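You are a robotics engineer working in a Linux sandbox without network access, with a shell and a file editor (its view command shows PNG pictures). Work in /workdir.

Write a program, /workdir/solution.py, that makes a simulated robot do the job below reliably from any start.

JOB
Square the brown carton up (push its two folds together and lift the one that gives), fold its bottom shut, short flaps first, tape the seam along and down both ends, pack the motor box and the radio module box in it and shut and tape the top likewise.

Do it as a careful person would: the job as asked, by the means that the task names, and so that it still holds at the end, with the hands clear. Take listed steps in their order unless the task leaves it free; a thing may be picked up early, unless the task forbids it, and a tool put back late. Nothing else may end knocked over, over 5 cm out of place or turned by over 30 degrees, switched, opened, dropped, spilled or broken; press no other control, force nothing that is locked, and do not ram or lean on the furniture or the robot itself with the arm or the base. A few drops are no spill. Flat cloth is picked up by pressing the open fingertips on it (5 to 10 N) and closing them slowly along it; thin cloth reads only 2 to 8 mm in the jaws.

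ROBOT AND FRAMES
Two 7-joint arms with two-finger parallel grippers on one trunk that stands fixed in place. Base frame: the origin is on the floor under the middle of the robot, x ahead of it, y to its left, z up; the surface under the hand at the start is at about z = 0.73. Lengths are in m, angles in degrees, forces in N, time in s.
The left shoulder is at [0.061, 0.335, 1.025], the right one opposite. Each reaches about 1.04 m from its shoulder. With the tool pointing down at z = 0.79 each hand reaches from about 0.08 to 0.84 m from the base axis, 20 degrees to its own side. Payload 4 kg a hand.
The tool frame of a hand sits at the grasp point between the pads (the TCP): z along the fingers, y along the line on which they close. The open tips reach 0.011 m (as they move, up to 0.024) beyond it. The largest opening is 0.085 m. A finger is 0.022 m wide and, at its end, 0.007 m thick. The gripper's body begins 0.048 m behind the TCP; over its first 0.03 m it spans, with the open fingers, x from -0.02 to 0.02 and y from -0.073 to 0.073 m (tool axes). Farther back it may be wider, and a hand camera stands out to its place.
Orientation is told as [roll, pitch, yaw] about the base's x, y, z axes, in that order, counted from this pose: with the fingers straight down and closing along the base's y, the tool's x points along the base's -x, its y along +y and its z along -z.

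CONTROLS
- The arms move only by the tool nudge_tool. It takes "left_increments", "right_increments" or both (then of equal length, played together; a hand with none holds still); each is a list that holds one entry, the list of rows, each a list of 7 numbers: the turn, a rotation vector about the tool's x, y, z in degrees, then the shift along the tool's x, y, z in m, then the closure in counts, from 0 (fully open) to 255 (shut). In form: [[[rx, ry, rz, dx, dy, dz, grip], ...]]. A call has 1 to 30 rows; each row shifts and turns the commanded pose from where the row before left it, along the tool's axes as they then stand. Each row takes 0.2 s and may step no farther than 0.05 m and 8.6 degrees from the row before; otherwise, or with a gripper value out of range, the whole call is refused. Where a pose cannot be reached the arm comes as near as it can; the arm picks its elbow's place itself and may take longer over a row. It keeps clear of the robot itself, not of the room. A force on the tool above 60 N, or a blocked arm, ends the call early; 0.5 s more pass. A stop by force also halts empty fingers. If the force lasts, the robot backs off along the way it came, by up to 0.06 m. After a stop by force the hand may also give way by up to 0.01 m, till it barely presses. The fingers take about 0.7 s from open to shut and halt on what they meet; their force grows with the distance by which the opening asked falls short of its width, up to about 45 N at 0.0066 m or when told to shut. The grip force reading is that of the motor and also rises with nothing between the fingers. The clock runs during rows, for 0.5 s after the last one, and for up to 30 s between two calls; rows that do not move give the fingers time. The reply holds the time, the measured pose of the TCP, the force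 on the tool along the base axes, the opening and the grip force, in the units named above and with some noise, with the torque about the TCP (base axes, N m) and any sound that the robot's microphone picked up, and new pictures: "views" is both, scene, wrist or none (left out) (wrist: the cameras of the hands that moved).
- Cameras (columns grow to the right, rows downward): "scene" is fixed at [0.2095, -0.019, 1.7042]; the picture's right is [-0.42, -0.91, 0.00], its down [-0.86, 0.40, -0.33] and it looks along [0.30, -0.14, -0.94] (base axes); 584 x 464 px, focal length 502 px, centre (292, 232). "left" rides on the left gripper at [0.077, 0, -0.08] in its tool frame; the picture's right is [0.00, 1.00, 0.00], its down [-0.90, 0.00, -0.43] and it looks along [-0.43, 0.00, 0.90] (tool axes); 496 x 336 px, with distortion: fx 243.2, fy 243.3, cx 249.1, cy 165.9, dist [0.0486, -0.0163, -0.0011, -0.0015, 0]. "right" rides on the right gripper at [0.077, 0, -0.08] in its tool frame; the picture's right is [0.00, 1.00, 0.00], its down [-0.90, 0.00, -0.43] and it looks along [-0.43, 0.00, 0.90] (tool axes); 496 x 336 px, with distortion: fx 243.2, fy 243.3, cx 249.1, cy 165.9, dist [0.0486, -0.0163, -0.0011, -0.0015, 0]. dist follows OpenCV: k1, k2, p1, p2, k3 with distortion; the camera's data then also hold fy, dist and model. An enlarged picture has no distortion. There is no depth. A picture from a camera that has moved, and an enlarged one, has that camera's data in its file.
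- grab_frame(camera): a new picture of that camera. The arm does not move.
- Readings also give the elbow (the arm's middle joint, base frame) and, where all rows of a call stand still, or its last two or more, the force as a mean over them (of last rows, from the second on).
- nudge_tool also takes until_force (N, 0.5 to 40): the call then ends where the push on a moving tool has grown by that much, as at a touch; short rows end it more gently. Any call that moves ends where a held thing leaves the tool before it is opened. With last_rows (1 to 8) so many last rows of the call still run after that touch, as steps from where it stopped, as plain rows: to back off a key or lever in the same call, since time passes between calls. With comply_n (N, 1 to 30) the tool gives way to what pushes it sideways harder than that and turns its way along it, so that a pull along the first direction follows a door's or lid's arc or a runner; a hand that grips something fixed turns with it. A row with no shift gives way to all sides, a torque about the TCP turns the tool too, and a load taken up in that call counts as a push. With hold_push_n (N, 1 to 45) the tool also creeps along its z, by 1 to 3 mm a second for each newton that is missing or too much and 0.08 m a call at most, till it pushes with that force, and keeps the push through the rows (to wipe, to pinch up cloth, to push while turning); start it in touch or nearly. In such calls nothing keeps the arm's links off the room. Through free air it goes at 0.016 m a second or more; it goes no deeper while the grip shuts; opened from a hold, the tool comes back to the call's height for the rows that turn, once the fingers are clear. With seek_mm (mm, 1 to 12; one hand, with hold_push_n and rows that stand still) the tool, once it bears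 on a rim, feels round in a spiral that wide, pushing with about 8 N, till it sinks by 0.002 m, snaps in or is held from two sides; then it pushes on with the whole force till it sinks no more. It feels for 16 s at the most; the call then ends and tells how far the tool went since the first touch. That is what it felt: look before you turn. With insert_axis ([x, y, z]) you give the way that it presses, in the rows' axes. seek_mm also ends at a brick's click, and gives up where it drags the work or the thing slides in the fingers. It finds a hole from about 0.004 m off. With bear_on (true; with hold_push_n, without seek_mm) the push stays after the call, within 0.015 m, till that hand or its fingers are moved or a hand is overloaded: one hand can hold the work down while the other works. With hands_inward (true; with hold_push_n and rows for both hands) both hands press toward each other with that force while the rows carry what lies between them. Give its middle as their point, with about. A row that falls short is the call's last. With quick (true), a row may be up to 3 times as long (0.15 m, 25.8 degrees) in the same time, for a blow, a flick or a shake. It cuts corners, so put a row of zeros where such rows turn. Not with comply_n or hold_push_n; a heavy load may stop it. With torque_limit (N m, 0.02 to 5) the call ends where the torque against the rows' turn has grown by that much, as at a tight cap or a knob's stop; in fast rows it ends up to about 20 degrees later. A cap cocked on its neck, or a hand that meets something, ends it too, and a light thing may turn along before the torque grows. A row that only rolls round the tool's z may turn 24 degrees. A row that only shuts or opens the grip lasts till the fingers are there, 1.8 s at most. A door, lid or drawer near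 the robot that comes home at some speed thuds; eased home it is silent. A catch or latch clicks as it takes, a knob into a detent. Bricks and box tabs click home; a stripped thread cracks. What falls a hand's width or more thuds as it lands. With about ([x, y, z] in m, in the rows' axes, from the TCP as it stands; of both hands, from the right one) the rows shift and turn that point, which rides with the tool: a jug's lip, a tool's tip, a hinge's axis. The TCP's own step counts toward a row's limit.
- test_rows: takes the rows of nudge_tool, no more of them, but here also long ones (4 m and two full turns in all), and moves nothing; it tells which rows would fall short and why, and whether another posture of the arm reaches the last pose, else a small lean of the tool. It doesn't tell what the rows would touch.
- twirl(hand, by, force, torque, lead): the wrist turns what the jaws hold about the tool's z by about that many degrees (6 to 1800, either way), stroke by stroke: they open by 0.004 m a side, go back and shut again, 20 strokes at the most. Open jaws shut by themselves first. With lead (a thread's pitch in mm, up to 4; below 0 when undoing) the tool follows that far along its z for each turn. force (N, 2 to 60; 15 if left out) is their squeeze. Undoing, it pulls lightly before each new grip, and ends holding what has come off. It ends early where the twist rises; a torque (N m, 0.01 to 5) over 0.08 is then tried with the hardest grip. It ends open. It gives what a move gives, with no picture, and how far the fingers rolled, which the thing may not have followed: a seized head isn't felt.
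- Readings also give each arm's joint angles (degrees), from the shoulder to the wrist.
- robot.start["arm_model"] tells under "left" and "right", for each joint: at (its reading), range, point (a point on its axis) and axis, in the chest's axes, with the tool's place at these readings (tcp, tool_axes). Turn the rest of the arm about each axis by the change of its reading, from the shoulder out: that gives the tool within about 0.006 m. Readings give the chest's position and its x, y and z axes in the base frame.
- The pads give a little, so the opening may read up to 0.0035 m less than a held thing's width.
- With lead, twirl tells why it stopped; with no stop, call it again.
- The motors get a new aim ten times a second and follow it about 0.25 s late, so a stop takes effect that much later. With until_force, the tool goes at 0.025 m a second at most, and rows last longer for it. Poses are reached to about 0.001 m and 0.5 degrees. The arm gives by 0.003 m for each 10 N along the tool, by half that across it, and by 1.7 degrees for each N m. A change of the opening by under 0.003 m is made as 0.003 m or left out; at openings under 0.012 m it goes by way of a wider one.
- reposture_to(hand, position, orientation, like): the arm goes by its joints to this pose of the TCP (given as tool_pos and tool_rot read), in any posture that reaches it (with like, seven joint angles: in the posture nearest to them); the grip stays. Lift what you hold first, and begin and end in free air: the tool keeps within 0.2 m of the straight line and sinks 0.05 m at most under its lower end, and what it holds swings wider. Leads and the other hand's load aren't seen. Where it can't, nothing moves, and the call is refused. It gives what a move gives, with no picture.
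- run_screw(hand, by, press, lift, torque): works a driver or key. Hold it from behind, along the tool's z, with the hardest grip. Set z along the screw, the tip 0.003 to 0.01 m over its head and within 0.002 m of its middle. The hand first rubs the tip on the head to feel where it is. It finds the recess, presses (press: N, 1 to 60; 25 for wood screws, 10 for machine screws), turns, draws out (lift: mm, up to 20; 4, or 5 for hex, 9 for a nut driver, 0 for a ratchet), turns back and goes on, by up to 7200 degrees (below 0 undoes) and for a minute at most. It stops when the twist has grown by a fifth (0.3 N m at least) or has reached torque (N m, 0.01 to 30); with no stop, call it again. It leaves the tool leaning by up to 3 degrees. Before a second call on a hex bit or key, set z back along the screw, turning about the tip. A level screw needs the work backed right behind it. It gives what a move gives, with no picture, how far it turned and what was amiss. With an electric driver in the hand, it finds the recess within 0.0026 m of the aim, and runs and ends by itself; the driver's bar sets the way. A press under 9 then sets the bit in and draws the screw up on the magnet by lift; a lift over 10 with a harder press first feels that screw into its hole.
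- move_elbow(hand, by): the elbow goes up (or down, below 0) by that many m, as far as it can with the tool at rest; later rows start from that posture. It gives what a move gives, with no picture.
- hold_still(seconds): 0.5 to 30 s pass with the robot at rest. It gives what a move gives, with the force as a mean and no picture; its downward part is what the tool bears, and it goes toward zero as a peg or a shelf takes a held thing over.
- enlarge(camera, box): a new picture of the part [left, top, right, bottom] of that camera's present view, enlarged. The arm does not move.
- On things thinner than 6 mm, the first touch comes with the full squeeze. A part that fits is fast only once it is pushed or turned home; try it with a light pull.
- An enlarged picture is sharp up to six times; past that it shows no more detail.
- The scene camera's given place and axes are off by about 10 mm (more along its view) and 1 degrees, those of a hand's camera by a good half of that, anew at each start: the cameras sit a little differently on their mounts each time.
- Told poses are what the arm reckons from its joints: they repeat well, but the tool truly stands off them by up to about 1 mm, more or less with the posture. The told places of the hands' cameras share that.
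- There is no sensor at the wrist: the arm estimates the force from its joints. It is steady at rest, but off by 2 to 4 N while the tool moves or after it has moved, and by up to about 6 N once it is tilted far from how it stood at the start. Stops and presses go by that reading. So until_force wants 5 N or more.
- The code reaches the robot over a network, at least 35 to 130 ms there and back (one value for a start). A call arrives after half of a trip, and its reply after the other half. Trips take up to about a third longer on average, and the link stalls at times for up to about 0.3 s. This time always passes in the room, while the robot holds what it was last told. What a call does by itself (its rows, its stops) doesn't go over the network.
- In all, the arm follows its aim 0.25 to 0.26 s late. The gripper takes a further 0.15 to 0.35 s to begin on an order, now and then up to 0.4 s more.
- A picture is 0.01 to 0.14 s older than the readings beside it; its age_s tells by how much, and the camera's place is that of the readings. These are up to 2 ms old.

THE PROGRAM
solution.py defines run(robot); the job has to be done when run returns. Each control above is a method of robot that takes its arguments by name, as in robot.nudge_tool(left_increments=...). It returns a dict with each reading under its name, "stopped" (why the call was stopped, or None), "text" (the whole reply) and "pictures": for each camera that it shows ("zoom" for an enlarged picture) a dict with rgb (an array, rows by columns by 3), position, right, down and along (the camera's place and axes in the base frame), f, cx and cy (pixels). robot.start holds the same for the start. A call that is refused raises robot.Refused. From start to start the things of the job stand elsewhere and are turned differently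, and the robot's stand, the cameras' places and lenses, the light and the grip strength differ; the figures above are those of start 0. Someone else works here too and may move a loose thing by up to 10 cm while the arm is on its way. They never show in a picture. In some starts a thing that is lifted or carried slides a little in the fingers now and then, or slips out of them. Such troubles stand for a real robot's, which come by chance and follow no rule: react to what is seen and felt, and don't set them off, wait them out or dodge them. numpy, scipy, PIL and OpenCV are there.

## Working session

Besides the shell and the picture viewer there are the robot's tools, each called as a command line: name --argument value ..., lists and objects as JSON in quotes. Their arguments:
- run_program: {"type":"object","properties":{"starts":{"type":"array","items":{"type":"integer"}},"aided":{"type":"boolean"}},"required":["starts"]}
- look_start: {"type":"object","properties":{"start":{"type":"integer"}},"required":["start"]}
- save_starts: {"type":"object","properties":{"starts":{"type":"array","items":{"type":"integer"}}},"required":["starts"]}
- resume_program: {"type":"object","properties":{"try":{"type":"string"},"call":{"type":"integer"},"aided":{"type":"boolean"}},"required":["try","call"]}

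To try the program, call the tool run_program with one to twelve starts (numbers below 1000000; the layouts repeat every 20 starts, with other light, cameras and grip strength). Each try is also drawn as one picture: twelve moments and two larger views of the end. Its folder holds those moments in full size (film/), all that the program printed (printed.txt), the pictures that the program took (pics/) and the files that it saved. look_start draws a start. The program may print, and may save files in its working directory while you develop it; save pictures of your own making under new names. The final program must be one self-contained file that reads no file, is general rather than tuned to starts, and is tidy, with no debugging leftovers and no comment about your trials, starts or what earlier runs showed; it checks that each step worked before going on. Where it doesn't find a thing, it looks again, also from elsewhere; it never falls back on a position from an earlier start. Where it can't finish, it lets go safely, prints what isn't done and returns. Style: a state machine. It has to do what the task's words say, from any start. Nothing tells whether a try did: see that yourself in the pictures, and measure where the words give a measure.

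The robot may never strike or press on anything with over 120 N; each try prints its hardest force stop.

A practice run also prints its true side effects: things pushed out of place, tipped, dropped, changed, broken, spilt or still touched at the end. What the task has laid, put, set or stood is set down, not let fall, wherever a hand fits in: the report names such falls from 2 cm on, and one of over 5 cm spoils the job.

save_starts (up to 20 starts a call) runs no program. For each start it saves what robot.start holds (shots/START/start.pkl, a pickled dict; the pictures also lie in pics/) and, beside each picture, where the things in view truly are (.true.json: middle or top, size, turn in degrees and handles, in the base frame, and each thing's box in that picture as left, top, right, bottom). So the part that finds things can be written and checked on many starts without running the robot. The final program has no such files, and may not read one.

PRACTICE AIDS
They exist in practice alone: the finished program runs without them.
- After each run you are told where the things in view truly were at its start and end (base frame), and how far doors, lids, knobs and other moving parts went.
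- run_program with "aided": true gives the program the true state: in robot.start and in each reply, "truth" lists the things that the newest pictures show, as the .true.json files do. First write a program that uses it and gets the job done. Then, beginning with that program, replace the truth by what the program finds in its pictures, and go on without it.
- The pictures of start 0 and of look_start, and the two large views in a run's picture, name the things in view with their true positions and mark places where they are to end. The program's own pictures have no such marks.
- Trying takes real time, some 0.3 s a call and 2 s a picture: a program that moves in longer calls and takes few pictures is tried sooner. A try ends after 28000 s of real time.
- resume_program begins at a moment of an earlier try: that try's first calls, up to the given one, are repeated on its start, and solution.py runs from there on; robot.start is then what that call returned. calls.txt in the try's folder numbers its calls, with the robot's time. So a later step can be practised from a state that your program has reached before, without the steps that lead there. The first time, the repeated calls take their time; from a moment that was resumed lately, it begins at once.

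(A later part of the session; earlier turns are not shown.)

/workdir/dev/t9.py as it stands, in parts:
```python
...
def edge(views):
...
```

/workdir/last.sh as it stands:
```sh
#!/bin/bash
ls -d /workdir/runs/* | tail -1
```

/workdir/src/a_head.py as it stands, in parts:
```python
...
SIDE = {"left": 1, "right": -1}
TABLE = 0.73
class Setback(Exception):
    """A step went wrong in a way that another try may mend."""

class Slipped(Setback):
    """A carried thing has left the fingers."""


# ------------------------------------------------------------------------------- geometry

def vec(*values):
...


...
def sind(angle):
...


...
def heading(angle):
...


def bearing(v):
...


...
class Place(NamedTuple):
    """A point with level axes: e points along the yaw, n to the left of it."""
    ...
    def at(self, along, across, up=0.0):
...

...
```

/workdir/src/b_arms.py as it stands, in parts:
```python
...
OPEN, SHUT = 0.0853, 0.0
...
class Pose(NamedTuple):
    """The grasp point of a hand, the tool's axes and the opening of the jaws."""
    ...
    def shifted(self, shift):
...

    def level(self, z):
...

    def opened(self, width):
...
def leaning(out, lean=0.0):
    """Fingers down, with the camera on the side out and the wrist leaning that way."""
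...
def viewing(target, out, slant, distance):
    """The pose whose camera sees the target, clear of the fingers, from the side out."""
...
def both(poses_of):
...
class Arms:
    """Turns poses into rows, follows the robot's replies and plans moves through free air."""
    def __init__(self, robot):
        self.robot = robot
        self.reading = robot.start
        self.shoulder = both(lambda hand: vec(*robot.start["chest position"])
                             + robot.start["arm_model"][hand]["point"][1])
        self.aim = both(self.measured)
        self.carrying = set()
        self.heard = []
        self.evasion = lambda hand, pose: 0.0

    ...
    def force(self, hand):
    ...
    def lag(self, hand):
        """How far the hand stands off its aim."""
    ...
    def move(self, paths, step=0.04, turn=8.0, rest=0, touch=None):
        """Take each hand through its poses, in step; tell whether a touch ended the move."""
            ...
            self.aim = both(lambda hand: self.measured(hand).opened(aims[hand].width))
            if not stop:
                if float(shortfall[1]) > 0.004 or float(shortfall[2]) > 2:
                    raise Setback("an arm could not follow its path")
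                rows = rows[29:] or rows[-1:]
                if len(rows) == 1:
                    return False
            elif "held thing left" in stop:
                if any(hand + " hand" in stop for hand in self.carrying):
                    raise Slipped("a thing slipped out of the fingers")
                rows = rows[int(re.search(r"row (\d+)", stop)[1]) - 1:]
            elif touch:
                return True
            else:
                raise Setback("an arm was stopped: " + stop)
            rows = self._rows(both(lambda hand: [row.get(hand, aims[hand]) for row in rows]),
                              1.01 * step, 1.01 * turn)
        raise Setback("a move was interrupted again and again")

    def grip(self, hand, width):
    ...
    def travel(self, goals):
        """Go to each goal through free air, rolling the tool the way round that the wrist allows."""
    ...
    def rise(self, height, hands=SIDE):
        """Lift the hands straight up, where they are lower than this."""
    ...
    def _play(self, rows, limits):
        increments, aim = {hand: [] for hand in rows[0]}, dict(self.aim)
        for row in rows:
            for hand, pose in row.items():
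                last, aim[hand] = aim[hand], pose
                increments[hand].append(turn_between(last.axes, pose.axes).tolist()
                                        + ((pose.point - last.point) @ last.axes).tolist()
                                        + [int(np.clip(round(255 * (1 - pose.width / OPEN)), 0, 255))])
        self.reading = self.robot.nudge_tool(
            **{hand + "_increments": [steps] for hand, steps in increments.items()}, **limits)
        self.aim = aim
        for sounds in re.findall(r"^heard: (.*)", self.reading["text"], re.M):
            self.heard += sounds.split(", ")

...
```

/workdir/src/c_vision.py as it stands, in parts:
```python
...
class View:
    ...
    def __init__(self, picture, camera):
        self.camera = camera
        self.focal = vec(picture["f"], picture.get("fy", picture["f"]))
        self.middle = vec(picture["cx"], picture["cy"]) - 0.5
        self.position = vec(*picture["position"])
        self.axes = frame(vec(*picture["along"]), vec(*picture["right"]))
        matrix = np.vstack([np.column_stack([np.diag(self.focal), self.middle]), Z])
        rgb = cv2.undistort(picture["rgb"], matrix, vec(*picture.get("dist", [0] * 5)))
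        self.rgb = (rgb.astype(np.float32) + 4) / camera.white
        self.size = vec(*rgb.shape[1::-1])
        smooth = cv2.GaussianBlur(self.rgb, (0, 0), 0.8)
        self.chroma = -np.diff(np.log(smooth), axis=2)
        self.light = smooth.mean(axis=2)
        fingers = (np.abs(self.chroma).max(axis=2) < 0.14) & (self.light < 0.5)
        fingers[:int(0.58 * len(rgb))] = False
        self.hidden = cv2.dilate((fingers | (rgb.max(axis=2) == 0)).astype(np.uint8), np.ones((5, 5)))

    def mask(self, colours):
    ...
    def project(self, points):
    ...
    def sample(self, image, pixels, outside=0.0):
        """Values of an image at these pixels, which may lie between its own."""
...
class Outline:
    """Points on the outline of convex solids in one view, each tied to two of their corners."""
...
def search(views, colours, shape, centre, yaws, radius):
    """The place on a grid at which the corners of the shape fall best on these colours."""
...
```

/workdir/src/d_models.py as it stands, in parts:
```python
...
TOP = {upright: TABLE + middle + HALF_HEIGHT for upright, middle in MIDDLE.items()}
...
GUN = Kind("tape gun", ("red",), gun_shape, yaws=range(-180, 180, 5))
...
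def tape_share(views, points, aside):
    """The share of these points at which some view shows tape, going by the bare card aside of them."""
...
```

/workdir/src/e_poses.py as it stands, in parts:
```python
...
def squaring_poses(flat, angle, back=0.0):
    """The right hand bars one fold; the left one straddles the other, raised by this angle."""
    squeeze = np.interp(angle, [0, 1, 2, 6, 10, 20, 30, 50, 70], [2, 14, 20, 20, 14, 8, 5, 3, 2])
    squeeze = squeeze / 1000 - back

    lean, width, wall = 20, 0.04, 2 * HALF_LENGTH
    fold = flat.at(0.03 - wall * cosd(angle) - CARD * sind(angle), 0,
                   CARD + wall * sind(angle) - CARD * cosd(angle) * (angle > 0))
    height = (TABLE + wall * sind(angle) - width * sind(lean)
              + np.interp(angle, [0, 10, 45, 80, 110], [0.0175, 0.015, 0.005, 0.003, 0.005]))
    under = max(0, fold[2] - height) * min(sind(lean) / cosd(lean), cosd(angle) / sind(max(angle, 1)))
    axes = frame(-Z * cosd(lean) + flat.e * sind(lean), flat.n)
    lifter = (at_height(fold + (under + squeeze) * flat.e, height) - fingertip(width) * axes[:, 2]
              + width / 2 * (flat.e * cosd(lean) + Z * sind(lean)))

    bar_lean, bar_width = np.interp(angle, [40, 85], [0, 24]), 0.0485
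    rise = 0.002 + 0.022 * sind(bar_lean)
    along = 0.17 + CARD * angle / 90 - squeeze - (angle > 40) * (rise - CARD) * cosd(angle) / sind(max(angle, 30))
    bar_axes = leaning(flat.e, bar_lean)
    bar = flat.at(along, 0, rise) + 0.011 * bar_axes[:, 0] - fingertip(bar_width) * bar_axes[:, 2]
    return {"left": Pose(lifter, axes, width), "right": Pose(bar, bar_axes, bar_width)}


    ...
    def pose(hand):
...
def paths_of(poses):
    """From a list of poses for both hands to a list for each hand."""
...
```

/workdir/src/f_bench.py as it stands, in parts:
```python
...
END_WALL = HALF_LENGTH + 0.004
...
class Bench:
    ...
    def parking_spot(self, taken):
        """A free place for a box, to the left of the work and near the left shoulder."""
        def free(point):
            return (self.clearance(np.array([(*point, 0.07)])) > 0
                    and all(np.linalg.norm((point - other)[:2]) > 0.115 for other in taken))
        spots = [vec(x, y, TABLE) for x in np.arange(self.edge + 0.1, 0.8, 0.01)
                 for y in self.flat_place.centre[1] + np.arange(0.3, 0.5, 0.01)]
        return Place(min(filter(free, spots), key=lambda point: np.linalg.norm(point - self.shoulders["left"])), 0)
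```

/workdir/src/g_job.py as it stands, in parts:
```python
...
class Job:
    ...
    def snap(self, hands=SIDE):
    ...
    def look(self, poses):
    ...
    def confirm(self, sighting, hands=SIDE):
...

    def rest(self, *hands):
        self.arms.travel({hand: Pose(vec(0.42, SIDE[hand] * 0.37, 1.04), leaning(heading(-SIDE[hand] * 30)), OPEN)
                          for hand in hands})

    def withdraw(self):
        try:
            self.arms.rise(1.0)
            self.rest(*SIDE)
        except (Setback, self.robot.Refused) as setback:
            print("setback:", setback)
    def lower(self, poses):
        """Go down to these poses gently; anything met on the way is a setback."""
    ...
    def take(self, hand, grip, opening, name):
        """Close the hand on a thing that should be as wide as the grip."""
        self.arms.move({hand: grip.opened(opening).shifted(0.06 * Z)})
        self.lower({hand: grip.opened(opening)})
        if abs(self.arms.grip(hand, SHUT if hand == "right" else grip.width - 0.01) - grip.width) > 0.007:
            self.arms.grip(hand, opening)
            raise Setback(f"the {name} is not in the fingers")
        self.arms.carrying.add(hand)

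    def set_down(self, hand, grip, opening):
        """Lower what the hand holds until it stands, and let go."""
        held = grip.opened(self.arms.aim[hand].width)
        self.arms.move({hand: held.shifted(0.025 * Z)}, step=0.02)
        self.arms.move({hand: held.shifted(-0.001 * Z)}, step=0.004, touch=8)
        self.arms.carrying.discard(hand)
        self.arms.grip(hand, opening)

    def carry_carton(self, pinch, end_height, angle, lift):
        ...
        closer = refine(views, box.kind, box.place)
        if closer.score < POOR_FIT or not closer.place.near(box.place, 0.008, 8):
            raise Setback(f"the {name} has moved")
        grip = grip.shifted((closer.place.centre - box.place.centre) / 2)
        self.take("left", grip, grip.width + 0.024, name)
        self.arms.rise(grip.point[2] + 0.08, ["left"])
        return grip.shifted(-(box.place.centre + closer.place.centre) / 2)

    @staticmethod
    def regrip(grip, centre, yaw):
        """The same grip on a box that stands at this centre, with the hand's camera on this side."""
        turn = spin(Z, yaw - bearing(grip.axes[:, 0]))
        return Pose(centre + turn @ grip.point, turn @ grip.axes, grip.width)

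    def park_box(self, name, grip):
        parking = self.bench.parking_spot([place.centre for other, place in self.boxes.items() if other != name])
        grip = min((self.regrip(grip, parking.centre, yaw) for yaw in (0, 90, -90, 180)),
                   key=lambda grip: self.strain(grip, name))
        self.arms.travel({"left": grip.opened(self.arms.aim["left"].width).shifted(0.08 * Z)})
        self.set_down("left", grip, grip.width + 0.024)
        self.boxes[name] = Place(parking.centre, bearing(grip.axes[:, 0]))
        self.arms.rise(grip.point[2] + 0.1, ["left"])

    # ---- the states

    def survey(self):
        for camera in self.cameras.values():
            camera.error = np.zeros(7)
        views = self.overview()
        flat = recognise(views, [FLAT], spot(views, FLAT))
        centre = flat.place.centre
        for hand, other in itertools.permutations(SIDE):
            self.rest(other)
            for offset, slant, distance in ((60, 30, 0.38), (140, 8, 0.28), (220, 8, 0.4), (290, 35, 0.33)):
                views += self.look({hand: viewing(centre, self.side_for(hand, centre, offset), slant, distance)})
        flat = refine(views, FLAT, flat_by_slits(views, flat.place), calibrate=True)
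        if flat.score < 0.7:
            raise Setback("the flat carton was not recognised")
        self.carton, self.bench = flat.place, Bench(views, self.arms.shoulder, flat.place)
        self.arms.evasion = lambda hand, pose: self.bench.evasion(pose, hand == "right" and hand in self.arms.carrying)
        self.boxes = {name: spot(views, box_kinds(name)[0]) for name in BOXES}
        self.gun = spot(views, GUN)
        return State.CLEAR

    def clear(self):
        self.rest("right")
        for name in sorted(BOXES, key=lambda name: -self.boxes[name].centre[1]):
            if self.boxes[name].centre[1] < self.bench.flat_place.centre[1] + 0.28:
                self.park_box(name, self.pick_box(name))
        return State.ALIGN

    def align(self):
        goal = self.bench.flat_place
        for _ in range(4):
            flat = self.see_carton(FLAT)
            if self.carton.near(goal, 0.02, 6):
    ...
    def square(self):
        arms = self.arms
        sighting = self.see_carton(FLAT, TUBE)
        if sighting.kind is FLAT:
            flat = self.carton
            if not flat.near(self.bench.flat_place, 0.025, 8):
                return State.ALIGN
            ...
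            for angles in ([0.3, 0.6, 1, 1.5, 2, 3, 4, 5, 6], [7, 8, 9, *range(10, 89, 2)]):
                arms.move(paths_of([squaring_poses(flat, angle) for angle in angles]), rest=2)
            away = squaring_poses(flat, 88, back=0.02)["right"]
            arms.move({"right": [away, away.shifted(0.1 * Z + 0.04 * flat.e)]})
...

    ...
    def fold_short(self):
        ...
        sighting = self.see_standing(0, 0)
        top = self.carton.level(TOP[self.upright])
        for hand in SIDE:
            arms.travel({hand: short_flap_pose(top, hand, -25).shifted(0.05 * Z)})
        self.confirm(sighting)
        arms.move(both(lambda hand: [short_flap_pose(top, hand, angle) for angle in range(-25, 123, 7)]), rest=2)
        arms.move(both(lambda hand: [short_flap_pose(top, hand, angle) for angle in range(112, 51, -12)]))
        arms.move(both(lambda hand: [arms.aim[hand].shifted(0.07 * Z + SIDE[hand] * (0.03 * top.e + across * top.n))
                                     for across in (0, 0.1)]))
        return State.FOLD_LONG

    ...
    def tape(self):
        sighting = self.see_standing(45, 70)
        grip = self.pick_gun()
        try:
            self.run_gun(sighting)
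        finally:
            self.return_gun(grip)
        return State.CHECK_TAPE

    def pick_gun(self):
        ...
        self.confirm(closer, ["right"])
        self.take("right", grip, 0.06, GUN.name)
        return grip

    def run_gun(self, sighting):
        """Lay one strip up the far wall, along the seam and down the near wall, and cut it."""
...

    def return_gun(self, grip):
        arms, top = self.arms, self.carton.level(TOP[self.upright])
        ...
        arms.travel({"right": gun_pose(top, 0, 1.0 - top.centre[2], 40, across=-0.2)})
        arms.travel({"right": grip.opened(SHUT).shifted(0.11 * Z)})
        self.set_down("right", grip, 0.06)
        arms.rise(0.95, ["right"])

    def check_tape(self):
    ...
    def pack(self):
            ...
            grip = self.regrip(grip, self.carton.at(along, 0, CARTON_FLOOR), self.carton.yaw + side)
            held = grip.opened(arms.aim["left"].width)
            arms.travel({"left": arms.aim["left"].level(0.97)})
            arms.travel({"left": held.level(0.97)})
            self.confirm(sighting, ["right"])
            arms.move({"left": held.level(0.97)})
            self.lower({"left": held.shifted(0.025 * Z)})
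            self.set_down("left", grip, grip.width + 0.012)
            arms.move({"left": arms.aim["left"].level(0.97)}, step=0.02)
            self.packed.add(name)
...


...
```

```bash
cd /workdir; python3 - <<'E'
import re
def sub(f,a,b):
    s=open(f).read(); assert s.count(a)==1,(f,a,s.count(a)); open(f,'w').write(s.replace(a,b))
# arms: a carrying hand keeps its grip
f='src/b_arms.py'
sub(f,"        self.carrying = set()\n","        self.carrying = {}  # for each hand that holds a thing, the pose in which to put it back\n")
sub(f,'''                if any(hand + " hand" in stop for hand in self.carrying):
                    raise Slipped("a thing slipped out of the fingers")
''','''                if self.carrying.pop(re.search(r"(left|right) hand", stop)[1], None):
                    raise Setback("a thing slipped out of the fingers")
''')
sub(f,'''                last, aim[hand] = aim[hand], pose
''','''                last = aim[hand]
                aim[hand] = pose = pose.opened(last.width) if hand in self.carrying else pose
''')
sub('src/a_head.py','''class Slipped(Setback):
    """A carried thing has left the fingers."""


''','')
# vision: grey
f='src/c_vision.py'
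sub(f,'''        fingers = (np.abs(self.chroma).max(axis=2) < 0.14) & (self.light < 0.5)
''','''        fingers = (np.abs(self.chroma).max(axis=2) < 0.14) & (self.light < 0.5)
''')
# bench
f='src/f_bench.py'
s=open(f).read()
i=s.index('    @staticmethod\n    def _find_edge'); j=s.index('    @staticmethod\n    def _find_leaflet')
s=s[:i]+'''    @staticmethod
    def _find_edge(views):
        """The x at which the views most often turn bright: the table's front edge."""
        xs = np.arange(0.12, 0.42, 0.004)
        grid = np.array([[[(x + y * sind(skew), y, TABLE) for x in xs] for y in np.arange(-0.45, 0.45, 0.02)]
                         for skew in range(-2, 3)])
        votes = 0
        for view in views:
            pixels = view.project(grid)
            bare = view.sample(view.hidden | view.mask(("card",)), pixels, 1) == 0
            light = np.where(bare, view.sample(view.light, pixels), np.nan)
            votes += np.sum(light[..., 3:] > np.maximum(1.08 * light[..., :-3], 0.7), axis=1)
        return xs[votes.max(axis=0).argmax()] + 0.006

'''+s[j:]
s=s.replace("for x in np.arange(self.edge + 0.1, 0.8, 0.01)","for x in np.arange(max(0.38, self.edge + 0.1), 0.8, 0.01)")
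open(f,'w').write(s)
# poses
sub('src/e_poses.py',"squeeze = np.interp(angle, [0, 1, 2, 6, 10, 20, 30, 50, 70], [2, 14, 20, 20, 14, 8, 5, 3, 2])",
"squeeze = np.interp(angle, [0, 1, 2, 4, 6, 8, 10, 20, 30, 50, 70], [2, 14, 22, 27, 27, 18, 14, 8, 5, 3, 2])")
f='src/g_job.py'
sub(f,'''    def rest(self, *hands):
        self.arms.travel({hand: Pose(vec(0.42, SIDE[hand] * 0.37, 1.04), leaning(heading(-SIDE[hand] * 30)), OPEN)
                          for hand in hands})

    def withdraw(self):
        try:
            self.arms.rise(1.0)
            self.rest(*SIDE)
''','''    def rest(self, *hands, work=0.0):
        """Take these hands to their own sides, away from the work at this y."""
        self.arms.travel({hand: Pose(vec(0.42, SIDE[hand] * max(0.37, SIDE[hand] * work + 0.28), 1.04),
                                     leaning(heading(-SIDE[hand] * 30)), OPEN) for hand in hands})

    def withdraw(self):
        """Put back what the hands hold, and take them out of the way."""
        try:
            self.arms.rise(1.0)
            if "right" in self.arms.carrying:
                self.return_gun()
            if "left" in self.arms.carrying:
                self.put_down("left", self.arms.carrying["left"])
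            self.rest(*SIDE)
''')
sub(f,'''        self.arms.carrying.add(hand)

    def set_down(self, hand, grip, opening):
        """Lower what the hand holds until it stands, and let go."""
        held = grip.opened(self.arms.aim[hand].width)
        self.arms.move({hand: held.shifted(0.025 * Z)}, step=0.02)
        self.arms.move({hand: held.shifted(-0.001 * Z)}, step=0.004, touch=8)
        self.arms.carrying.discard(hand)
        self.arms.grip(hand, opening)
''','''        self.arms.carrying[hand] = grip.opened(opening)

    def release(self, hand, pose):
        """Lower what the hand holds until it stands, and open the hand as the pose says."""
        self.arms.move({hand: pose.shifted(-0.001 * Z)}, step=0.004, touch=8)
        del self.arms.carrying[hand]
        self.arms.grip(hand, pose.width)

    def put_down(self, hand, pose):
        self.arms.travel({hand: pose.shifted(0.1 * Z)})
        self.arms.move({hand: pose.shifted(0.025 * Z)}, step=0.02)
        self.release(hand, pose)
        self.arms.rise(0.93, [hand])
''')
sub(f,'''        self.arms.travel({"left": grip.opened(self.arms.aim["left"].width).shifted(0.08 * Z)})
        self.set_down("left", grip, grip.width + 0.024)
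        self.boxes[name] = Place(parking.centre, bearing(grip.axes[:, 0]))
        self.arms.rise(grip.point[2] + 0.1, ["left"])
''','''        self.put_down("left", grip.opened(grip.width + 0.024))
        self.boxes[name] = Place(parking.centre, bearing(grip.axes[:, 0]))
''')
sub(f,"            self.rest(other)\n","            self.rest(other, work=centre[1])\n")
sub(f,'''        grip = self.pick_gun()
        try:
            self.run_gun(sighting)
        finally:
            self.return_gun(grip)
''','''        self.pick_gun()
        self.run_gun(sighting)
        self.return_gun()
''')
sub(f,'''        self.take("right", grip, 0.06, GUN.name)
        return grip
''','''        self.take("right", grip, 0.06, GUN.name)
''')
sub(f,"def return_gun(self, grip):","def return_gun(self):")
sub(f,'''        arms.travel({"right": grip.opened(SHUT).shifted(0.11 * Z)})
        self.set_down("right", grip, 0.06)
        arms.rise(0.95, ["right"])
''','''        self.put_down("right", arms.carrying["right"])
''')
sub(f,'''        self.rest("right")
        top = self.carton.level(TOP[self.upright])
        seam = np.array([top.at(along, 0) for along in np.linspace(-0.09, 0.09, 19)])
        shares, views = [], []
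        for end, side in ((1, 50), (-1, 205)):
            leg = np.array([top.at(end * END_WALL, 0, -down) for down in np.linspace(0.012, 0.04, 8)])
            views += self.look({"left": viewing(top.at(end * 0.07, 0, -0.02), heading(top.yaw + side), 55, 0.27)})
            shares.append(tape_share(views[-1:], leg, 0.048 * top.n))
        shares.append(tape_share(views, seam, 0.048 * top.n))
''','''        top = self.carton.level(TOP[self.upright])
        views = self.look(both(lambda hand: viewing(top.at(SIDE[hand] * 0.07, 0, -0.02),
                                                    SIDE[hand] * heading(top.yaw + 50), 55, 0.27)))
        seam = np.array([top.at(along, 0) for along in np.linspace(-0.09, 0.09, 19)])
        shares = [tape_share(views, seam, 0.048 * top.n)]
        for end, view in zip((1, -1), views):
            leg = np.array([top.at(end * END_WALL, 0, -down) for down in np.linspace(0.012, 0.04, 8)])
            shares.append(tape_share([view], leg, 0.048 * top.n))
''')
sub(f,'''            held = grip.opened(arms.aim["left"].width)
            arms.travel({"left": arms.aim["left"].level(0.97)})
            arms.travel({"left": held.level(0.97)})
            self.confirm(sighting, ["right"])
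            arms.move({"left": held.level(0.97)})
            self.lower({"left": held.shifted(0.025 * Z)})
            self.set_down("left", grip, grip.width + 0.012)
''','''            arms.travel({"left": arms.aim["left"].level(0.97)})
            arms.travel({"left": grip.level(0.97)})
            self.confirm(sighting, ["right"])
            arms.move({"left": grip.level(0.97)})
            self.lower({"left": grip.shifted(0.025 * Z)})
            self.release("left", grip.opened(grip.width + 0.012))
''')
sub(f,'''                arms.move(paths_of([squaring_poses(flat, angle) for angle in angles]), rest=2)
''','''                arms.move(paths_of([squaring_poses(flat, angle) for angle in angles]), rest=2)
''')
E
cat >> dev/hook.py <<'E'
_move=Arms.move
def _move2(self,paths,step=0.04,turn=8.0,rest=0,touch=None):
    r=_move(self,paths,step,turn,rest,touch)
    if max(np.linalg.norm(self.lag(h)) for h in SIDE)>0.003 or max(np.linalg.norm(self.force(h)) for h in SIDE)>9:
        fr=_sys._getframe(1); print(f'      [{_N[0]}] {fr.f_code.co_name}',*[f"{h[0]} lag {(1000*self.lag(h)).round(0)} F {self.force(h).round(0)}" for h in paths])
    return r
Arms.move=_move2
_still=still_there
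def still_there(views,sighting):
    ex=fo=0
    for view in views:
        o=Outline(view,sighting.solids); ex+=len(o.pixels); d=np.linalg.norm(view.position-np.vstack(sighting.solids),axis=1).min()
        o.snap(view.mask(sighting.kind.colours),round(0.007*view.focal[0]/max(d,0.1))); fo+=len(o.pixels)
    print(f'      [{_N[0]}] confirm {sighting.kind.name} {fo}/{ex}'); return _still(views,sighting)
E
./mk.sh dev/hook.py
```

```text
(no output)
```

run_program --starts '[0]' --aided true

```text
start 0: the program ran to its end; ended at 312 s after 178 calls; force stops 1, the hardest at 61 N; side effects: none; picture: runs/050_start0/film.png
truly, at the start (base frame, m): brown carton middle [0.425, -0.204, 0.732], turned -88.0 degrees; motor box middle [0.496, 0.079, 0.75], turned 68.0 degrees; brown carton inside top [0.383, -0.205, 0.803], turned -88.0 degrees; radio module box middle [0.693, 0.027, 0.746], turned 99.0 degrees; brown carton back wall middle [0.429, -0.344, 0.741], turned to 178.0 degrees (shut 90.0, open 0.0); brown carton back top flap middle [0.513, -0.342, 0.741], turned to 0.0 degrees (shut 90.0, open 0.0); brown carton front top flap middle [0.509, -0.202, 0.732], turned to 0.0 degrees (shut 90.0, open 0.0); brown carton back bottom flap middle [0.345, -0.346, 0.741], turned to 0.0 degrees (shut 90.0, open 0.0); brown carton left wall middle [0.424, -0.174, 0.738], turned to 2.0 degrees (shut 90.0, open 0.0); brown carton left top flap middle [0.504, -0.172, 0.738], turned to 0.0 degrees (shut 90.0, open 0.0); folded orange t-shirt middle [0.49, 0.268, 0.761], turned -89.0 degrees; brown carton front bottom flap middle [0.341, -0.206, 0.732], turned to 0.0 degrees (shut 90.0, open 0.0); brown carton left bottom flap middle [0.345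, -0.176, 0.738], turned to 0.0 degrees (shut 90.0, open 0.0); carton leaflet middle [0.827, -0.284, 0.863], turned -94.0 degrees; red tape gun middle [0.511, -0.629, 0.759], turned 0.0 degrees
truly, at the end (base frame, m): brown carton middle [0.379, -0.148, 0.849], turned -169.0 degrees; motor box middle [0.669, 0.335, 0.75], turned 88.0 degrees; brown carton inside top [0.392, -0.219, 0.891], turned -169.0 degrees; radio module box middle [0.669, 0.214, 0.746], turned 180.0 degrees; brown carton back bottom flap middle [0.391, -0.291, 0.933], turned to 1.4 degrees (shut 90.0, open 0.0); brown carton left bottom flap middle [0.484, -0.201, 0.929], turned to 1.5 degrees (shut 90.0, open 0.0); brown carton back wall middle [0.391, -0.291, 0.849], turned to 96.0 degrees (shut 90.0, open 0.0); brown carton right bottom flap middle [0.284, -0.239, 0.929], turned to -1.3 degrees (shut 90.0, open 0.0); brown carton front bottom flap middle [0.379, -0.148, 0.933], turned to 0.0 degrees (shut 90.0, open 0.0); brown carton left wall middle [0.485, -0.201, 0.849], turned to 84.0 degrees (shut 90.0, open 0.0); brown carton right wall middle [0.285, -0.239, 0.849], turned to 84.0 degrees (shut 90.0, open 0.0); brown carton back top flap middle [0.391, -0.292, 0.765], turned to -0.4 degrees (shut 90.0, open 0.0); folded orange t-shirt middle [0.49, 0.268, 0.761], turned -89.0 degrees; folded orange t-shirt middle [0.493, 0.272, 0.74], turned -91.0 degrees; brown carton left top flap middle [0.485, -0.201, 0.769], turned to 0.0 degrees (shut 90.0, open 0.0); brown carton right top flap middle [0.285, -0.239, 0.769], turned to 0.2 degrees (shut 90.0, open 0.0)
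truly, parts that move: brown carton back wall turns from 90 (shut) to 0 (open) degrees: 178 at the start, 48 to 178 on the way, 96 at the end; brown carton back top flap turns from 90 (shut) to 0 (open) degrees: 0 at the start, -0.4 to 0 on the way, -0.4 at the end; brown carton front top flap turns from 90 (shut) to 0 (open) degrees: 0 at the start, 0 to 0.8 on the way, 0.8 at the end; brown carton back bottom flap turns from 90 (shut) to 0 (open) degrees: 0 at the start, 0 to 1.4 on the way, 1.4 at the end; brown carton left wall turns from 90 (shut) to 0 (open) degrees: 2 at the start, 2 to 132 on the way, 84 at the end; brown carton left top flap turns from 90 (shut) to 0 (open) degrees: 0 at the start, 0 to 0 on the way, 0 at the end; brown carton front bottom flap turns from 90 (shut) to 0 (open) degrees: 0 at the start, 0 to 0 on the way, 0 at the end; brown carton left bottom flap turns from 90 (shut) to 0 (open) degrees: 0 at the start, 0 to 1.5 on the way, 1.5 at the end
RW84 (1.0s)
      [160] travel l lag [-0.  1. -3.] F [0. 1. 0.] r lag [-1.  5.  0.] F [ 2. -0.  1.]
   [162] saw upturned carton [ 0.387 -0.229] 2.1 [ 8. 60. -2. 60.] q=0.37 moved 1 err [ 1.6 -9.1] -8.9 BBF1 BTF-0 BW96 FBF0 FTF1 LBF2 LTF0 LW84 RBF-1 RTF0 RW84 (1.1s)
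      at [('fold_long', 1277), ('see_standing', 1053), ('see_carton', 1046)] (array([ 0.401, -0.047,  1.111]), [-17, 40, -89, 86, -155, -62, 28]) (array([ 0.4  , -0.406,  1.115]), [-40, 16, -7, 83, -23, 100, -52])
setback: the upturned carton was not recognised
      [163] rise l lag [ 0.  1. -3.] F [0. 1. 0.] r lag [-1.  5.  0.] F [2. 0. 1.]
      [164] travel l lag [-2.  0. -7.] F [ 1.  0. -1.] r lag [-0.  3. -0.] F [-1. -0.  0.]
fold the long flaps
   [164] t=293 [-48, 64, -118, 93, -120, -113, 151] [-26, 13, -27, 94, 7, 74, 28]
      [165] travel l lag [-1.  0. -3.] F [1. 1. 0.] r lag [-1.  4. -1.] F [-0.  1.  0.]
   [167] saw upturned carton [ 0.386 -0.235] -0.2 [ 2. 60.  0. 60.] q=0.44 moved 81 err [  0.6 -15.7] -11.2 BBF1 BTF-0 BW96 FBF0 FTF1 LBF2 LTF0 LW84 RBF-1 RTF0 RW84 (1.0s)
      [168] travel l lag [-1.  1. -2.] F [ 0.  2. -0.] r lag [-2.  5. -0.] F [ 0.  0. -0.]
   [170] saw upturned carton [ 0.387 -0.228] -2.9 [ 8. 60. -3. 60.] q=0.37 moved 7 err [ 2.  -8.6] -13.9 BBF1 BTF-0 BW96 FBF0 FTF1 LBF2 LTF0 LW84 RBF-1 RTF0 RW84 (1.0s)
      [171] travel l lag [-1.  1. -3.] F [-2.  2.  0.] r lag [-2.  4. -1.] F [-0.  0.  0.]
   [173] saw upturned carton [ 0.386 -0.23 ] 4.6 [ 9. 60. -0. 60.] q=0.49 moved 2 err [  0.8 -10.2] -6.4 BBF1 BTF-0 BW96 FBF0 FTF1 LBF2 LTF0 LW84 RBF-1 RTF0 RW84 (1.0s)
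      [174] travel l lag [-1.  1. -3.] F [ 1.  2. -0.] r lag [-1.  4.  0.] F [1. 1. 0.]
   [176] saw upturned carton [ 0.386 -0.229] 0.5 [ 7. 60. -2. 60.] q=0.38 moved 1 err [ 1.  -9.3] -10.5 BBF1 BTF-0 BW96 FBF0 FTF1 LBF2 LTF0 LW84 RBF-1 RTF0 RW84 (1.0s)
      at [('fold_long', 1277), ('see_standing', 1053), ('see_carton', 1046)] (array([ 0.401, -0.048,  1.111]), [-16, 41, -90, 85, -153, -63, 26]) (array([ 0.4  , -0.406,  1.114]), [-38, 16, -5, 83, -23, 100, -52])
setback: the upturned carton was not recognised
      [177] rise l lag [-1.  1. -3.] F [ 1.  2. -0.] r lag [-1.  5. -0.] F [1. 1. 0.]
      [178] travel l lag [-2.  1. -7.] F [ 0.  0. -0.] r lag [-1.  3. -1.] F [-1. -0.  1.]
not done: fold the long flaps, tape the seam, check the tape, turn the carton upright, pack the boxes, fold the short flaps at the top, fold the long flaps at the top, tape the seam at the top, check the tape at the top
```

```bash
cd /workdir; cut -c1-230 $(./last.sh)/printed.txt | head -110
```

```text
find the things
   [0] t=0 [8, 22, -32, 81, 12, 78, 139] [-43, 38, -85, 91, 38, 86, 135]
   [6] saw flat carton [ 0.434 -0.272] -88.2 [] q=0.87 moved 24 err [6.5 2.1] -0.2  (1.6s)
   cams [ 0.4 -1.4 -1.  -0.1 -0.7  0.3  0.1] [-2.1 -0.3 -0.1 -0.1 -0.4 -0.1  0.4]
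   edge 0.290 leaflet [ 0.727 -0.296] -4 0.229 cloth [0.378 0.144 0.593 0.653] flat [ 0.46  -0.116] site [ 0.45 -0.18] 20 0.041
move the boxes out of the way
   [24] t=42 [-13, 12, -8, 93, 1, 74, 34] [-38, 16, -18, 110, -20, 58, -68]
   [27] saw motor box [0.496 0.078] -19.6 [] q=1.00 moved 7 err [-0.2 -1.3] 2.4  (0.1s)
   [40] saw radio module box [0.693 0.026] -81.3 [] q=0.75 moved 10 err [ 0.2 -1. ] -0.3  (0.3s)
lay the flat carton ready
   [51] t=101 [13, 34, 1, 82, 4, 44, -15] [-38, 15, -41, 93, 10, 74, 25]
   [54] saw flat carton [ 0.427 -0.273] -88.2 [] q=0.98 moved 1 err [-0.1  0.5] -0.2  (0.2s)
      [58] confirm flat carton 477/482
      [60] align l lag [-0. -1.  6.] F [-2.  2.  9.] r lag [0. 0. 6.] F [-4.  0. 16.]
      [62] align l lag [-2. -1.  5.] F [-3.  0.  8.] r lag [ 1. -0.  6.] F [-3. -1. 13.]
   [66] saw flat carton [ 0.46  -0.117] -89.2 [] q=0.97 moved 1 err [-0.5 -0.1] -0.2  (0.3s)
square the carton up
   [66] t=128 [15, 39, -3, 74, -32, 72, -71] [-18, 38, -19, 79, -17, 78, -58]
   [69] saw flat carton [ 0.46  -0.117] -89.2 [] q=0.96 moved 0 err [-0.5 -0.2] -0.2  (0.4s)
      [72] confirm flat carton 324/325
      [75] square l lag [ 1. 25. -3.] F [-0. 41.  1.] r lag [ -0. -22.  -2.] F [  0. -40.  -1.]
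      [77] square l lag [-0. -2.  6.] F [1. 3. 5.] r lag [ 0.  0. -1.] F [ 0. -2. -2.]
      [78] square r lag [-0.  1.  0.] F [0. 1. 1.]
      [79] stop: stopped in row 30 (left hand): the force on the tool passed its limit at 61 N (the readings are from after the stop); the commande
      at [('square', 1246), ('_move2', 1471), ('move', 231)] (array([ 0.466, -0.272,  0.922]), [50, 54, -2, 44, -7, 67, -51]) (array([ 0.466, -0.385,  0.846]), [-45, 40, -28, 103, -9, 50, -62])
setback: an arm was stopped: stopped in row 30 (left hand): the force on the tool passed its limit at 61 N (the readings are from after the stop); the commanded pose is now the measured one
      [80] rise l lag [-0. -0. -2.] F [-0.  2. -0.] r lag [-0.  4.  1.] F [-1.  0. -0.]
      [81] travel l lag [-2.  1. -7.] F [ 1.  1. -0.] r lag [ 0.  4. -0.] F [0. 0. 1.]
square the carton up
   [81] t=168 [-5, 12, 2, 95, -1, 72, 37] [-47, 19, -57, 93, 18, 76, 16]
      [82] travel l lag [ 0. -1. -4.] F [ 1.  2. -0.] r lag [-0.  3. -2.] F [-0. -0.  0.]
   [84] saw opened carton [ 0.464 -0.183] -0.4 [82.] q=0.93 moved 66 err [-0.7  1.8] 0.6 BBF0 BTF0 BW98 FBF0 FTF0 LBF0 LTF0 LW82 RBF0 RTF0 RW82 (1.6s)
      [85] travel l lag [ 0. -1. -3.] F [-1.  1.  0.] r lag [-0.  3. -0.] F [-0.  1. -0.]
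   [87] saw opened carton [ 0.465 -0.184] -0.6 [82.] q=0.76 moved 1 err [0.3 0.8] 0.4 BBF0 BTF0 BW98 FBF0 FTF0 LBF0 LTF0 LW82 (1.6s)
stand the carton bottom up
   [87] t=175 [28, 28, 7, 92, -44, 55, -82] [-41, 31, -30, 93, -15, 70, -65]
      [88] travel l lag [ 1.  0. -3.] F [ 0.  2. -0.] r lag [-1.  5. -1.] F [-0.  1. -1.]
   [90] saw opened carton [ 0.465 -0.185] -0.5 [82.] q=0.93 moved 1 err [ 0.2 -0. ] 0.5 BBF0 BTF0 BW98 FBF0 FTF0 LBF0 LTF0 LW82 (0.1s)
      [91] travel l lag [ 0. -1. -3.] F [ 1.  1. -0.]
      [92] travel r lag [ 0.  4. -1.] F [-1. -0.  1.]
      [93] carry_carton l lag [ 0. -3. -3.] F [ 0.  2. -2.] r lag [ 0.  1. -1.] F [ 1.  0. -0.]
      [94] carry_carton l lag [ 1.  3. -3.] F [ 0. 12.  0.] r lag [ 1. -4. -2.] F [ -1. -10.   2.]
      [95] carry_carton l lag [-2.  4. -5.] F [-5. 17. -1.] r lag [ 2. -6. -2.] F [  6. -14.   0.]
      [96] carry_carton l lag [-3.  4. -1.] F [-6. 15.  2.] r lag [ 3. -6.  0.] F [  6. -15.   5.]
      [97] carry_carton l lag [-0. -1. -3.] F [-0.  1. -1.] r lag [ 0.  0. -2.] F [ 1.  1. -0.]
      [98] carry_carton l lag [-0. -0. -3.] F [ 1.  1. -2.] r lag [-0.  3. -0.] F [ 1.  0. -1.]
fold the short flaps
   [98] t=201 [-22, 74, -61, 143, -143, 56, 53] [-42, 69, -35, 65, -35, 108, -54]
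      [99] travel l lag [-0.  1. -4.] F [-1.  2.  0.] r lag [-0.  4. -1.] F [-1.  1.  0.]
   [101] saw upturned carton [ 0.448 -0.182] 24.9 [4. 1. 3. 5.] q=0.75 moved 3 err [-3.5 -2.9] 0.9 BBF0 BTF-0 BW94 FBF0 FTF0 LBF0 LTF0 LW86 RBF0 RTF0 RW86 (0.9s)
      [102] travel l lag [-0. -0. -3.] F [-1.  1.  0.]
      [103] travel r lag [-1.  3. -2.] F [-1. -1.  0.]
      [105] confirm upturned carton 349/360
      [106] fold_short l lag [-0. -1. -2.] F [ 1. -1.  0.] r lag [-0.  1. -3.] F [-1.  0. -0.]
      [107] fold_short l lag [-0. -0. -2.] F [ 1.  1. -0.] r lag [-1.  3. -3.] F [-1.  1.  1.]
      [108] fold_short l lag [-0.  0. -3.] F [ 0. -0. -1.] r lag [-0.  3. -1.] F [-0.  0.  1.]
fold the long flaps
   [108] t=221 [2, 61, -92, 62, -127, -91, 86] [-18, 2, -5, 111, -18, 63, -134]
      [109] travel l lag [ 0.  1. -4.] F [ 0.  2. -1.] r lag [-0.  4. -2.] F [-1.  0.  0.]
   [111] saw upturned carton [ 0.386 -0.235] -0.1 [ 2. 60. -0. 60.] q=0.44 moved 81 err [  0.9 -15.5] -11.1 BBF1 BTF-0 BW96 FBF0 FTF1 LBF2 LTF0 LW84 RBF-1 RTF0 RW84 (0.9s)
      [112] travel l lag [ 0.  1. -3.] F [-0.  3. -1.] r lag [-1.  4.  1.] F [ 1. -0. -0.]
   [114] saw upturned carton [ 0.387 -0.229] -2.6 [ 9. 60. -3. 60.] q=0.36 moved 6 err [ 2.  -9.2] -13.6 BBF1 BTF-0 BW96 FBF0 FTF1 LBF2 LTF0 LW84 RBF-1 RTF0 RW84 (1.0s)
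      [115] travel l lag [ 0.  1. -3.] F [ 0.  2. -2.] r lag [-1.  5.  0.] F [-1.  0.  0.]
   [117] saw upturned carton [ 0.379 -0.222] 11.0 [ 5. 60.  4. 60.] q=0.51 moved 11 err [-6.2 -2.3] 0.0 BBF1 BTF-0 BW96 FBF0 FTF1 LBF2 LTF0 LW84 RBF-1 RTF0 RW84 (0.9s)
      [118] travel l lag [-0.  1. -4.] F [ 0.  2. -0.] r lag [0. 5. 0.] F [-0. -0. -1.]
   [120] saw upturned carton [ 0.389 -0.225] 6.1 [ 8. 60. -0. 60.] q=0.37 moved 10 err [ 3.6 -5.1] -4.9 BBF1 BTF-0 BW96 FBF0 FTF1 LBF2 LTF0 LW84 RBF-1 RTF0 RW84 (0.9s)
      at [('fold_long', 1277), ('see_standing', 1053), ('see_carton', 1046)] (array([ 0.394, -0.04 ,  1.111]), [-18, 43, -96, 87, -148, -64, 22]) (array([ 0.395, -0.398,  1.115]), [-44, 15, -15, 84, -21, 98, -55])
setback: the upturned carton was not recognised
      [121] rise l lag [ 0.  0. -4.] F [ 0.  2. -0.] r lag [0. 5. 0.] F [-0. -0. -1.]
      [122] travel l lag [-1.  1. -7.] F [ 0.  0. -1.] r lag [-0.  4. -0.] F [-0. -0.  0.]
fold the long flaps
   [122] t=239 [-46, 66, -120, 93, -118, -115, 149] [-33, 14, -36, 93, 10, 74, 25]
      [123] travel l lag [-0.  0. -4.] F [ 1.  2. -1.] r lag [-1.  5. -1.] F [-0.  1.  0.]
   [125] saw upturned carton [ 0.386 -0.236] -0.4 [ 1. 60. -1. 60.] q=0.43 moved 82 err [  0.7 -16. ] -11.4 BBF1 BTF-0 BW96 FBF0 FTF1 LBF2 LTF0 LW84 RBF-1 RTF0 RW84 (0.7s)
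      [126] travel l lag [ 0.  1. -3.] F [-1.  1. -2.] r lag [-1.  4.  0.] F [ 1. -0.  0.]
   [128] saw upturned carton [ 0.387 -0.229] -2.3 [ 8. 60. -3. 60.] q=0.39 moved 7 err [ 2.  -9.1] -13.3 BBF1 BTF-0 BW96 FBF0 FTF1 LBF2 LTF0 LW84 RBF-1 RTF0 RW84 (0.9s)
      [129] travel l lag [ 0.  1. -4.] F [-1.  1. -1.] r lag [-0.  5. -1.] F [-0.  0. -0.]
   [131] saw upturned carton [ 0.378 -0.222] 11.0 [ 4. 60.  4. 60.] q=0.51 moved 11 err [-6.5 -2.2] 0.0 BBF1 BTF-0 BW96 FBF0 FTF1 LBF2 LTF0 LW84 RBF-1 RTF0 RW84 (0.8s)
      [132] travel l lag [-0.  1. -4.] F [-0.  2. -0.] r lag [-1.  5.  0.] F [0. 1. 0.]
   [134] saw upturned carton [ 0.389 -0.225] 5.4 [ 6. 60. -1. 60.] q=0.35 moved 11 err [ 3.5 -5.7] -5.6 BBF1 BTF-0 BW96 FBF0 FTF1 LBF2 LTF0 LW84 RBF-1 RTF0 RW84 (0.9s)
      at [('fold_long', 1277), ('see_standing', 1053), ('see_carton', 1046)] (array([ 0.394, -0.04 ,  1.11 ]), [-19, 40, -91, 88, -154, -61, 27]) (array([ 0.394, -0.398,  1.114]), [-42, 15, -11, 84, -22, 99, -53])
setback: the upturned carton was not recognised
      [135] rise l lag [-0.  1. -4.] F [-0.  2. -0.] r lag [-0.  5.  0.] F [0. 1. 1.]
      [136] travel l lag [-1.  1. -7.] F [ 1.  0. -2.] r lag [-1.  3. -0.] F [-1. -0.  1.]
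fold the long flaps
   [136] t=257 [-47, 65, -119, 93, -119, -114, 150] [-31, 13, -33, 94, 9, 74, 26]
      [137] travel l lag [ 0.  0. -3.] F [-1.  2. -0.] r lag [-1.  4. -1.] F [-2. -0.  0.]
   [139] saw upturned carton [ 0.386 -0.237] -1.2 [ 2. 60. -0. 60.] q=0.45 moved 82 err [  0.7 -17.1] -12.2 BBF1 BTF-0 BW96 FBF0 FTF1 LBF2 LTF0 LW84 RBF-1 RTF0 RW84 (0.9s)
      [140] travel l lag [-1.  1. -3.] F [ 0.  2. -1.] r lag [-1.  4.  0.] F [-1.  1.  0.]
   [142] saw upturned carton [ 0.387 -0.229] 0.1 [15. 60. -2. 60.] q=0.36 moved 8 err [ 2.4 -9.2] -10.9 BBF1 BTF-0 BW96 FBF0 FTF1 LBF2 LTF0 LW84 RBF-1 RTF0 RW84 (0.9s)
      [143] travel l lag [-0.  2. -3.] F [ 0.  1. -1.] r lag [-1.  5. -1.] F [-1.  1.  0.]
   [145] saw upturned carton [ 0.379 -0.222] 11.0 [ 4. 60.  4. 60.] q=0.51 moved 11 err [-6.3 -2.2] -0.0 BBF1 BTF-0 BW96 FBF0 FTF1 LBF2 LTF0 LW84 RBF-1 RTF0 RW84 (0.9s)
      [146] travel l lag [-1.  2. -4.] F [ 1.  2. -0.] r lag [-1.  5.  1.] F [0. 1. 2.]
   [148] saw upturned carton [ 0.389 -0.224] 7.3 [ 7. 60. -1. 60.] q=0.38 moved 11 err [ 4.2 -4.2] -3.7 BBF1 BTF-0 BW96 FBF0 FTF1 LBF2 LTF0 LW84 RBF-1 RTF0 RW84 (1.0s)
      at [('fold_long', 1277), ('see_standing', 1053), ('see_carton', 1046)] (array([ 0.394, -0.039,  1.111]), [-19, 39, -90, 88, -155, -61, 28]) (array([ 0.394, -0.398,  1.115]), [-40, 15, -8, 84, -23, 99, -53])
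setback: the upturned carton was not recognised
      [149] rise l lag [-1.  2. -4.] F [ 1.  2. -0.] r lag [-1.  5.  0.] F [0. 1. 2.]
      [150] travel l lag [-2.  1. -7.] F [-0.  1.  0.] r lag [-1.  3.  0.] F [-1.  0.  0.]
fold the long flaps
   [150] t=274 [-48, 65, -119, 93, -119, -113, 150] [-29, 13, -30, 93, 8, 74, 27]
      [151] travel l lag [-1.  1. -4.] F [ 0.  2. -1.] r lag [-1.  3. -1.] F [-0. -0. -1.]
   [153] saw upturned carton [ 0.386 -0.235] -0.1 [ 1. 60. -0. 60.] q=0.44 moved 81 err [  0.5 -15.4] -11.1 BBF1 BTF-0 BW96 FBF0 FTF1 LBF2 LTF0 LW84 RBF-1 RTF0 RW84 (1.0s)
      [154] travel l lag [-1.  1. -3.] F [ 0.  2. -0.] r lag [-2.  4.  0.] F [2. 1. 1.]
   [156] saw upturned carton [ 0.387 -0.228] -1.8 [ 8. 60. -2. 60.] q=0.38 moved 7 err [ 1.9 -8.4] -12.8 BBF1 BTF-0 BW96 FBF0 FTF1 LBF2 LTF0 LW84 RBF-1 RTF0 RW84 (1.1s)
      [157] travel l lag [-1.  2. -3.] F [-1.  1.  0.] r lag [-1.  4. -0.] F [-1. -1.  1.]
   [159] saw upturned carton [ 0.386 -0.23 ] 4.6 [ 5. 60. -1. 60.] q=0.49 moved 2 err [  0.8 -10.1] -6.4 BBF1 BTF-0 BW96 FBF0 FTF1 LBF2 LTF0 LW84 RBF-1 RTF0 RW84 (1.0s)
      [160] travel l lag [-0.  1. -3.] F [0. 1. 0.] r lag [-1.  5.  0.] F [ 2. -0.  1.]
   [162] saw upturned carton [ 0.387 -0.229] 2.1 [ 8. 60. -2. 60.] q=0.37 moved 1 err [ 1.6 -9.1] -8.9 BBF1 BTF-0 BW96 FBF0 FTF1 LBF2 LTF0 LW84 RBF-1 RTF0 RW84 (1.1s)
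      at [('fold_long', 1277), ('see_standing', 1053), ('see_carton', 1046)] (array([ 0.401, -0.047,  1.111]), [-17, 40, -89, 86, -155, -62, 28]) (array([ 0.4  , -0.406,  1.115]), [-40, 16, -7, 83, -23, 100, -52])
setback: the upturned carton was not recognised
```

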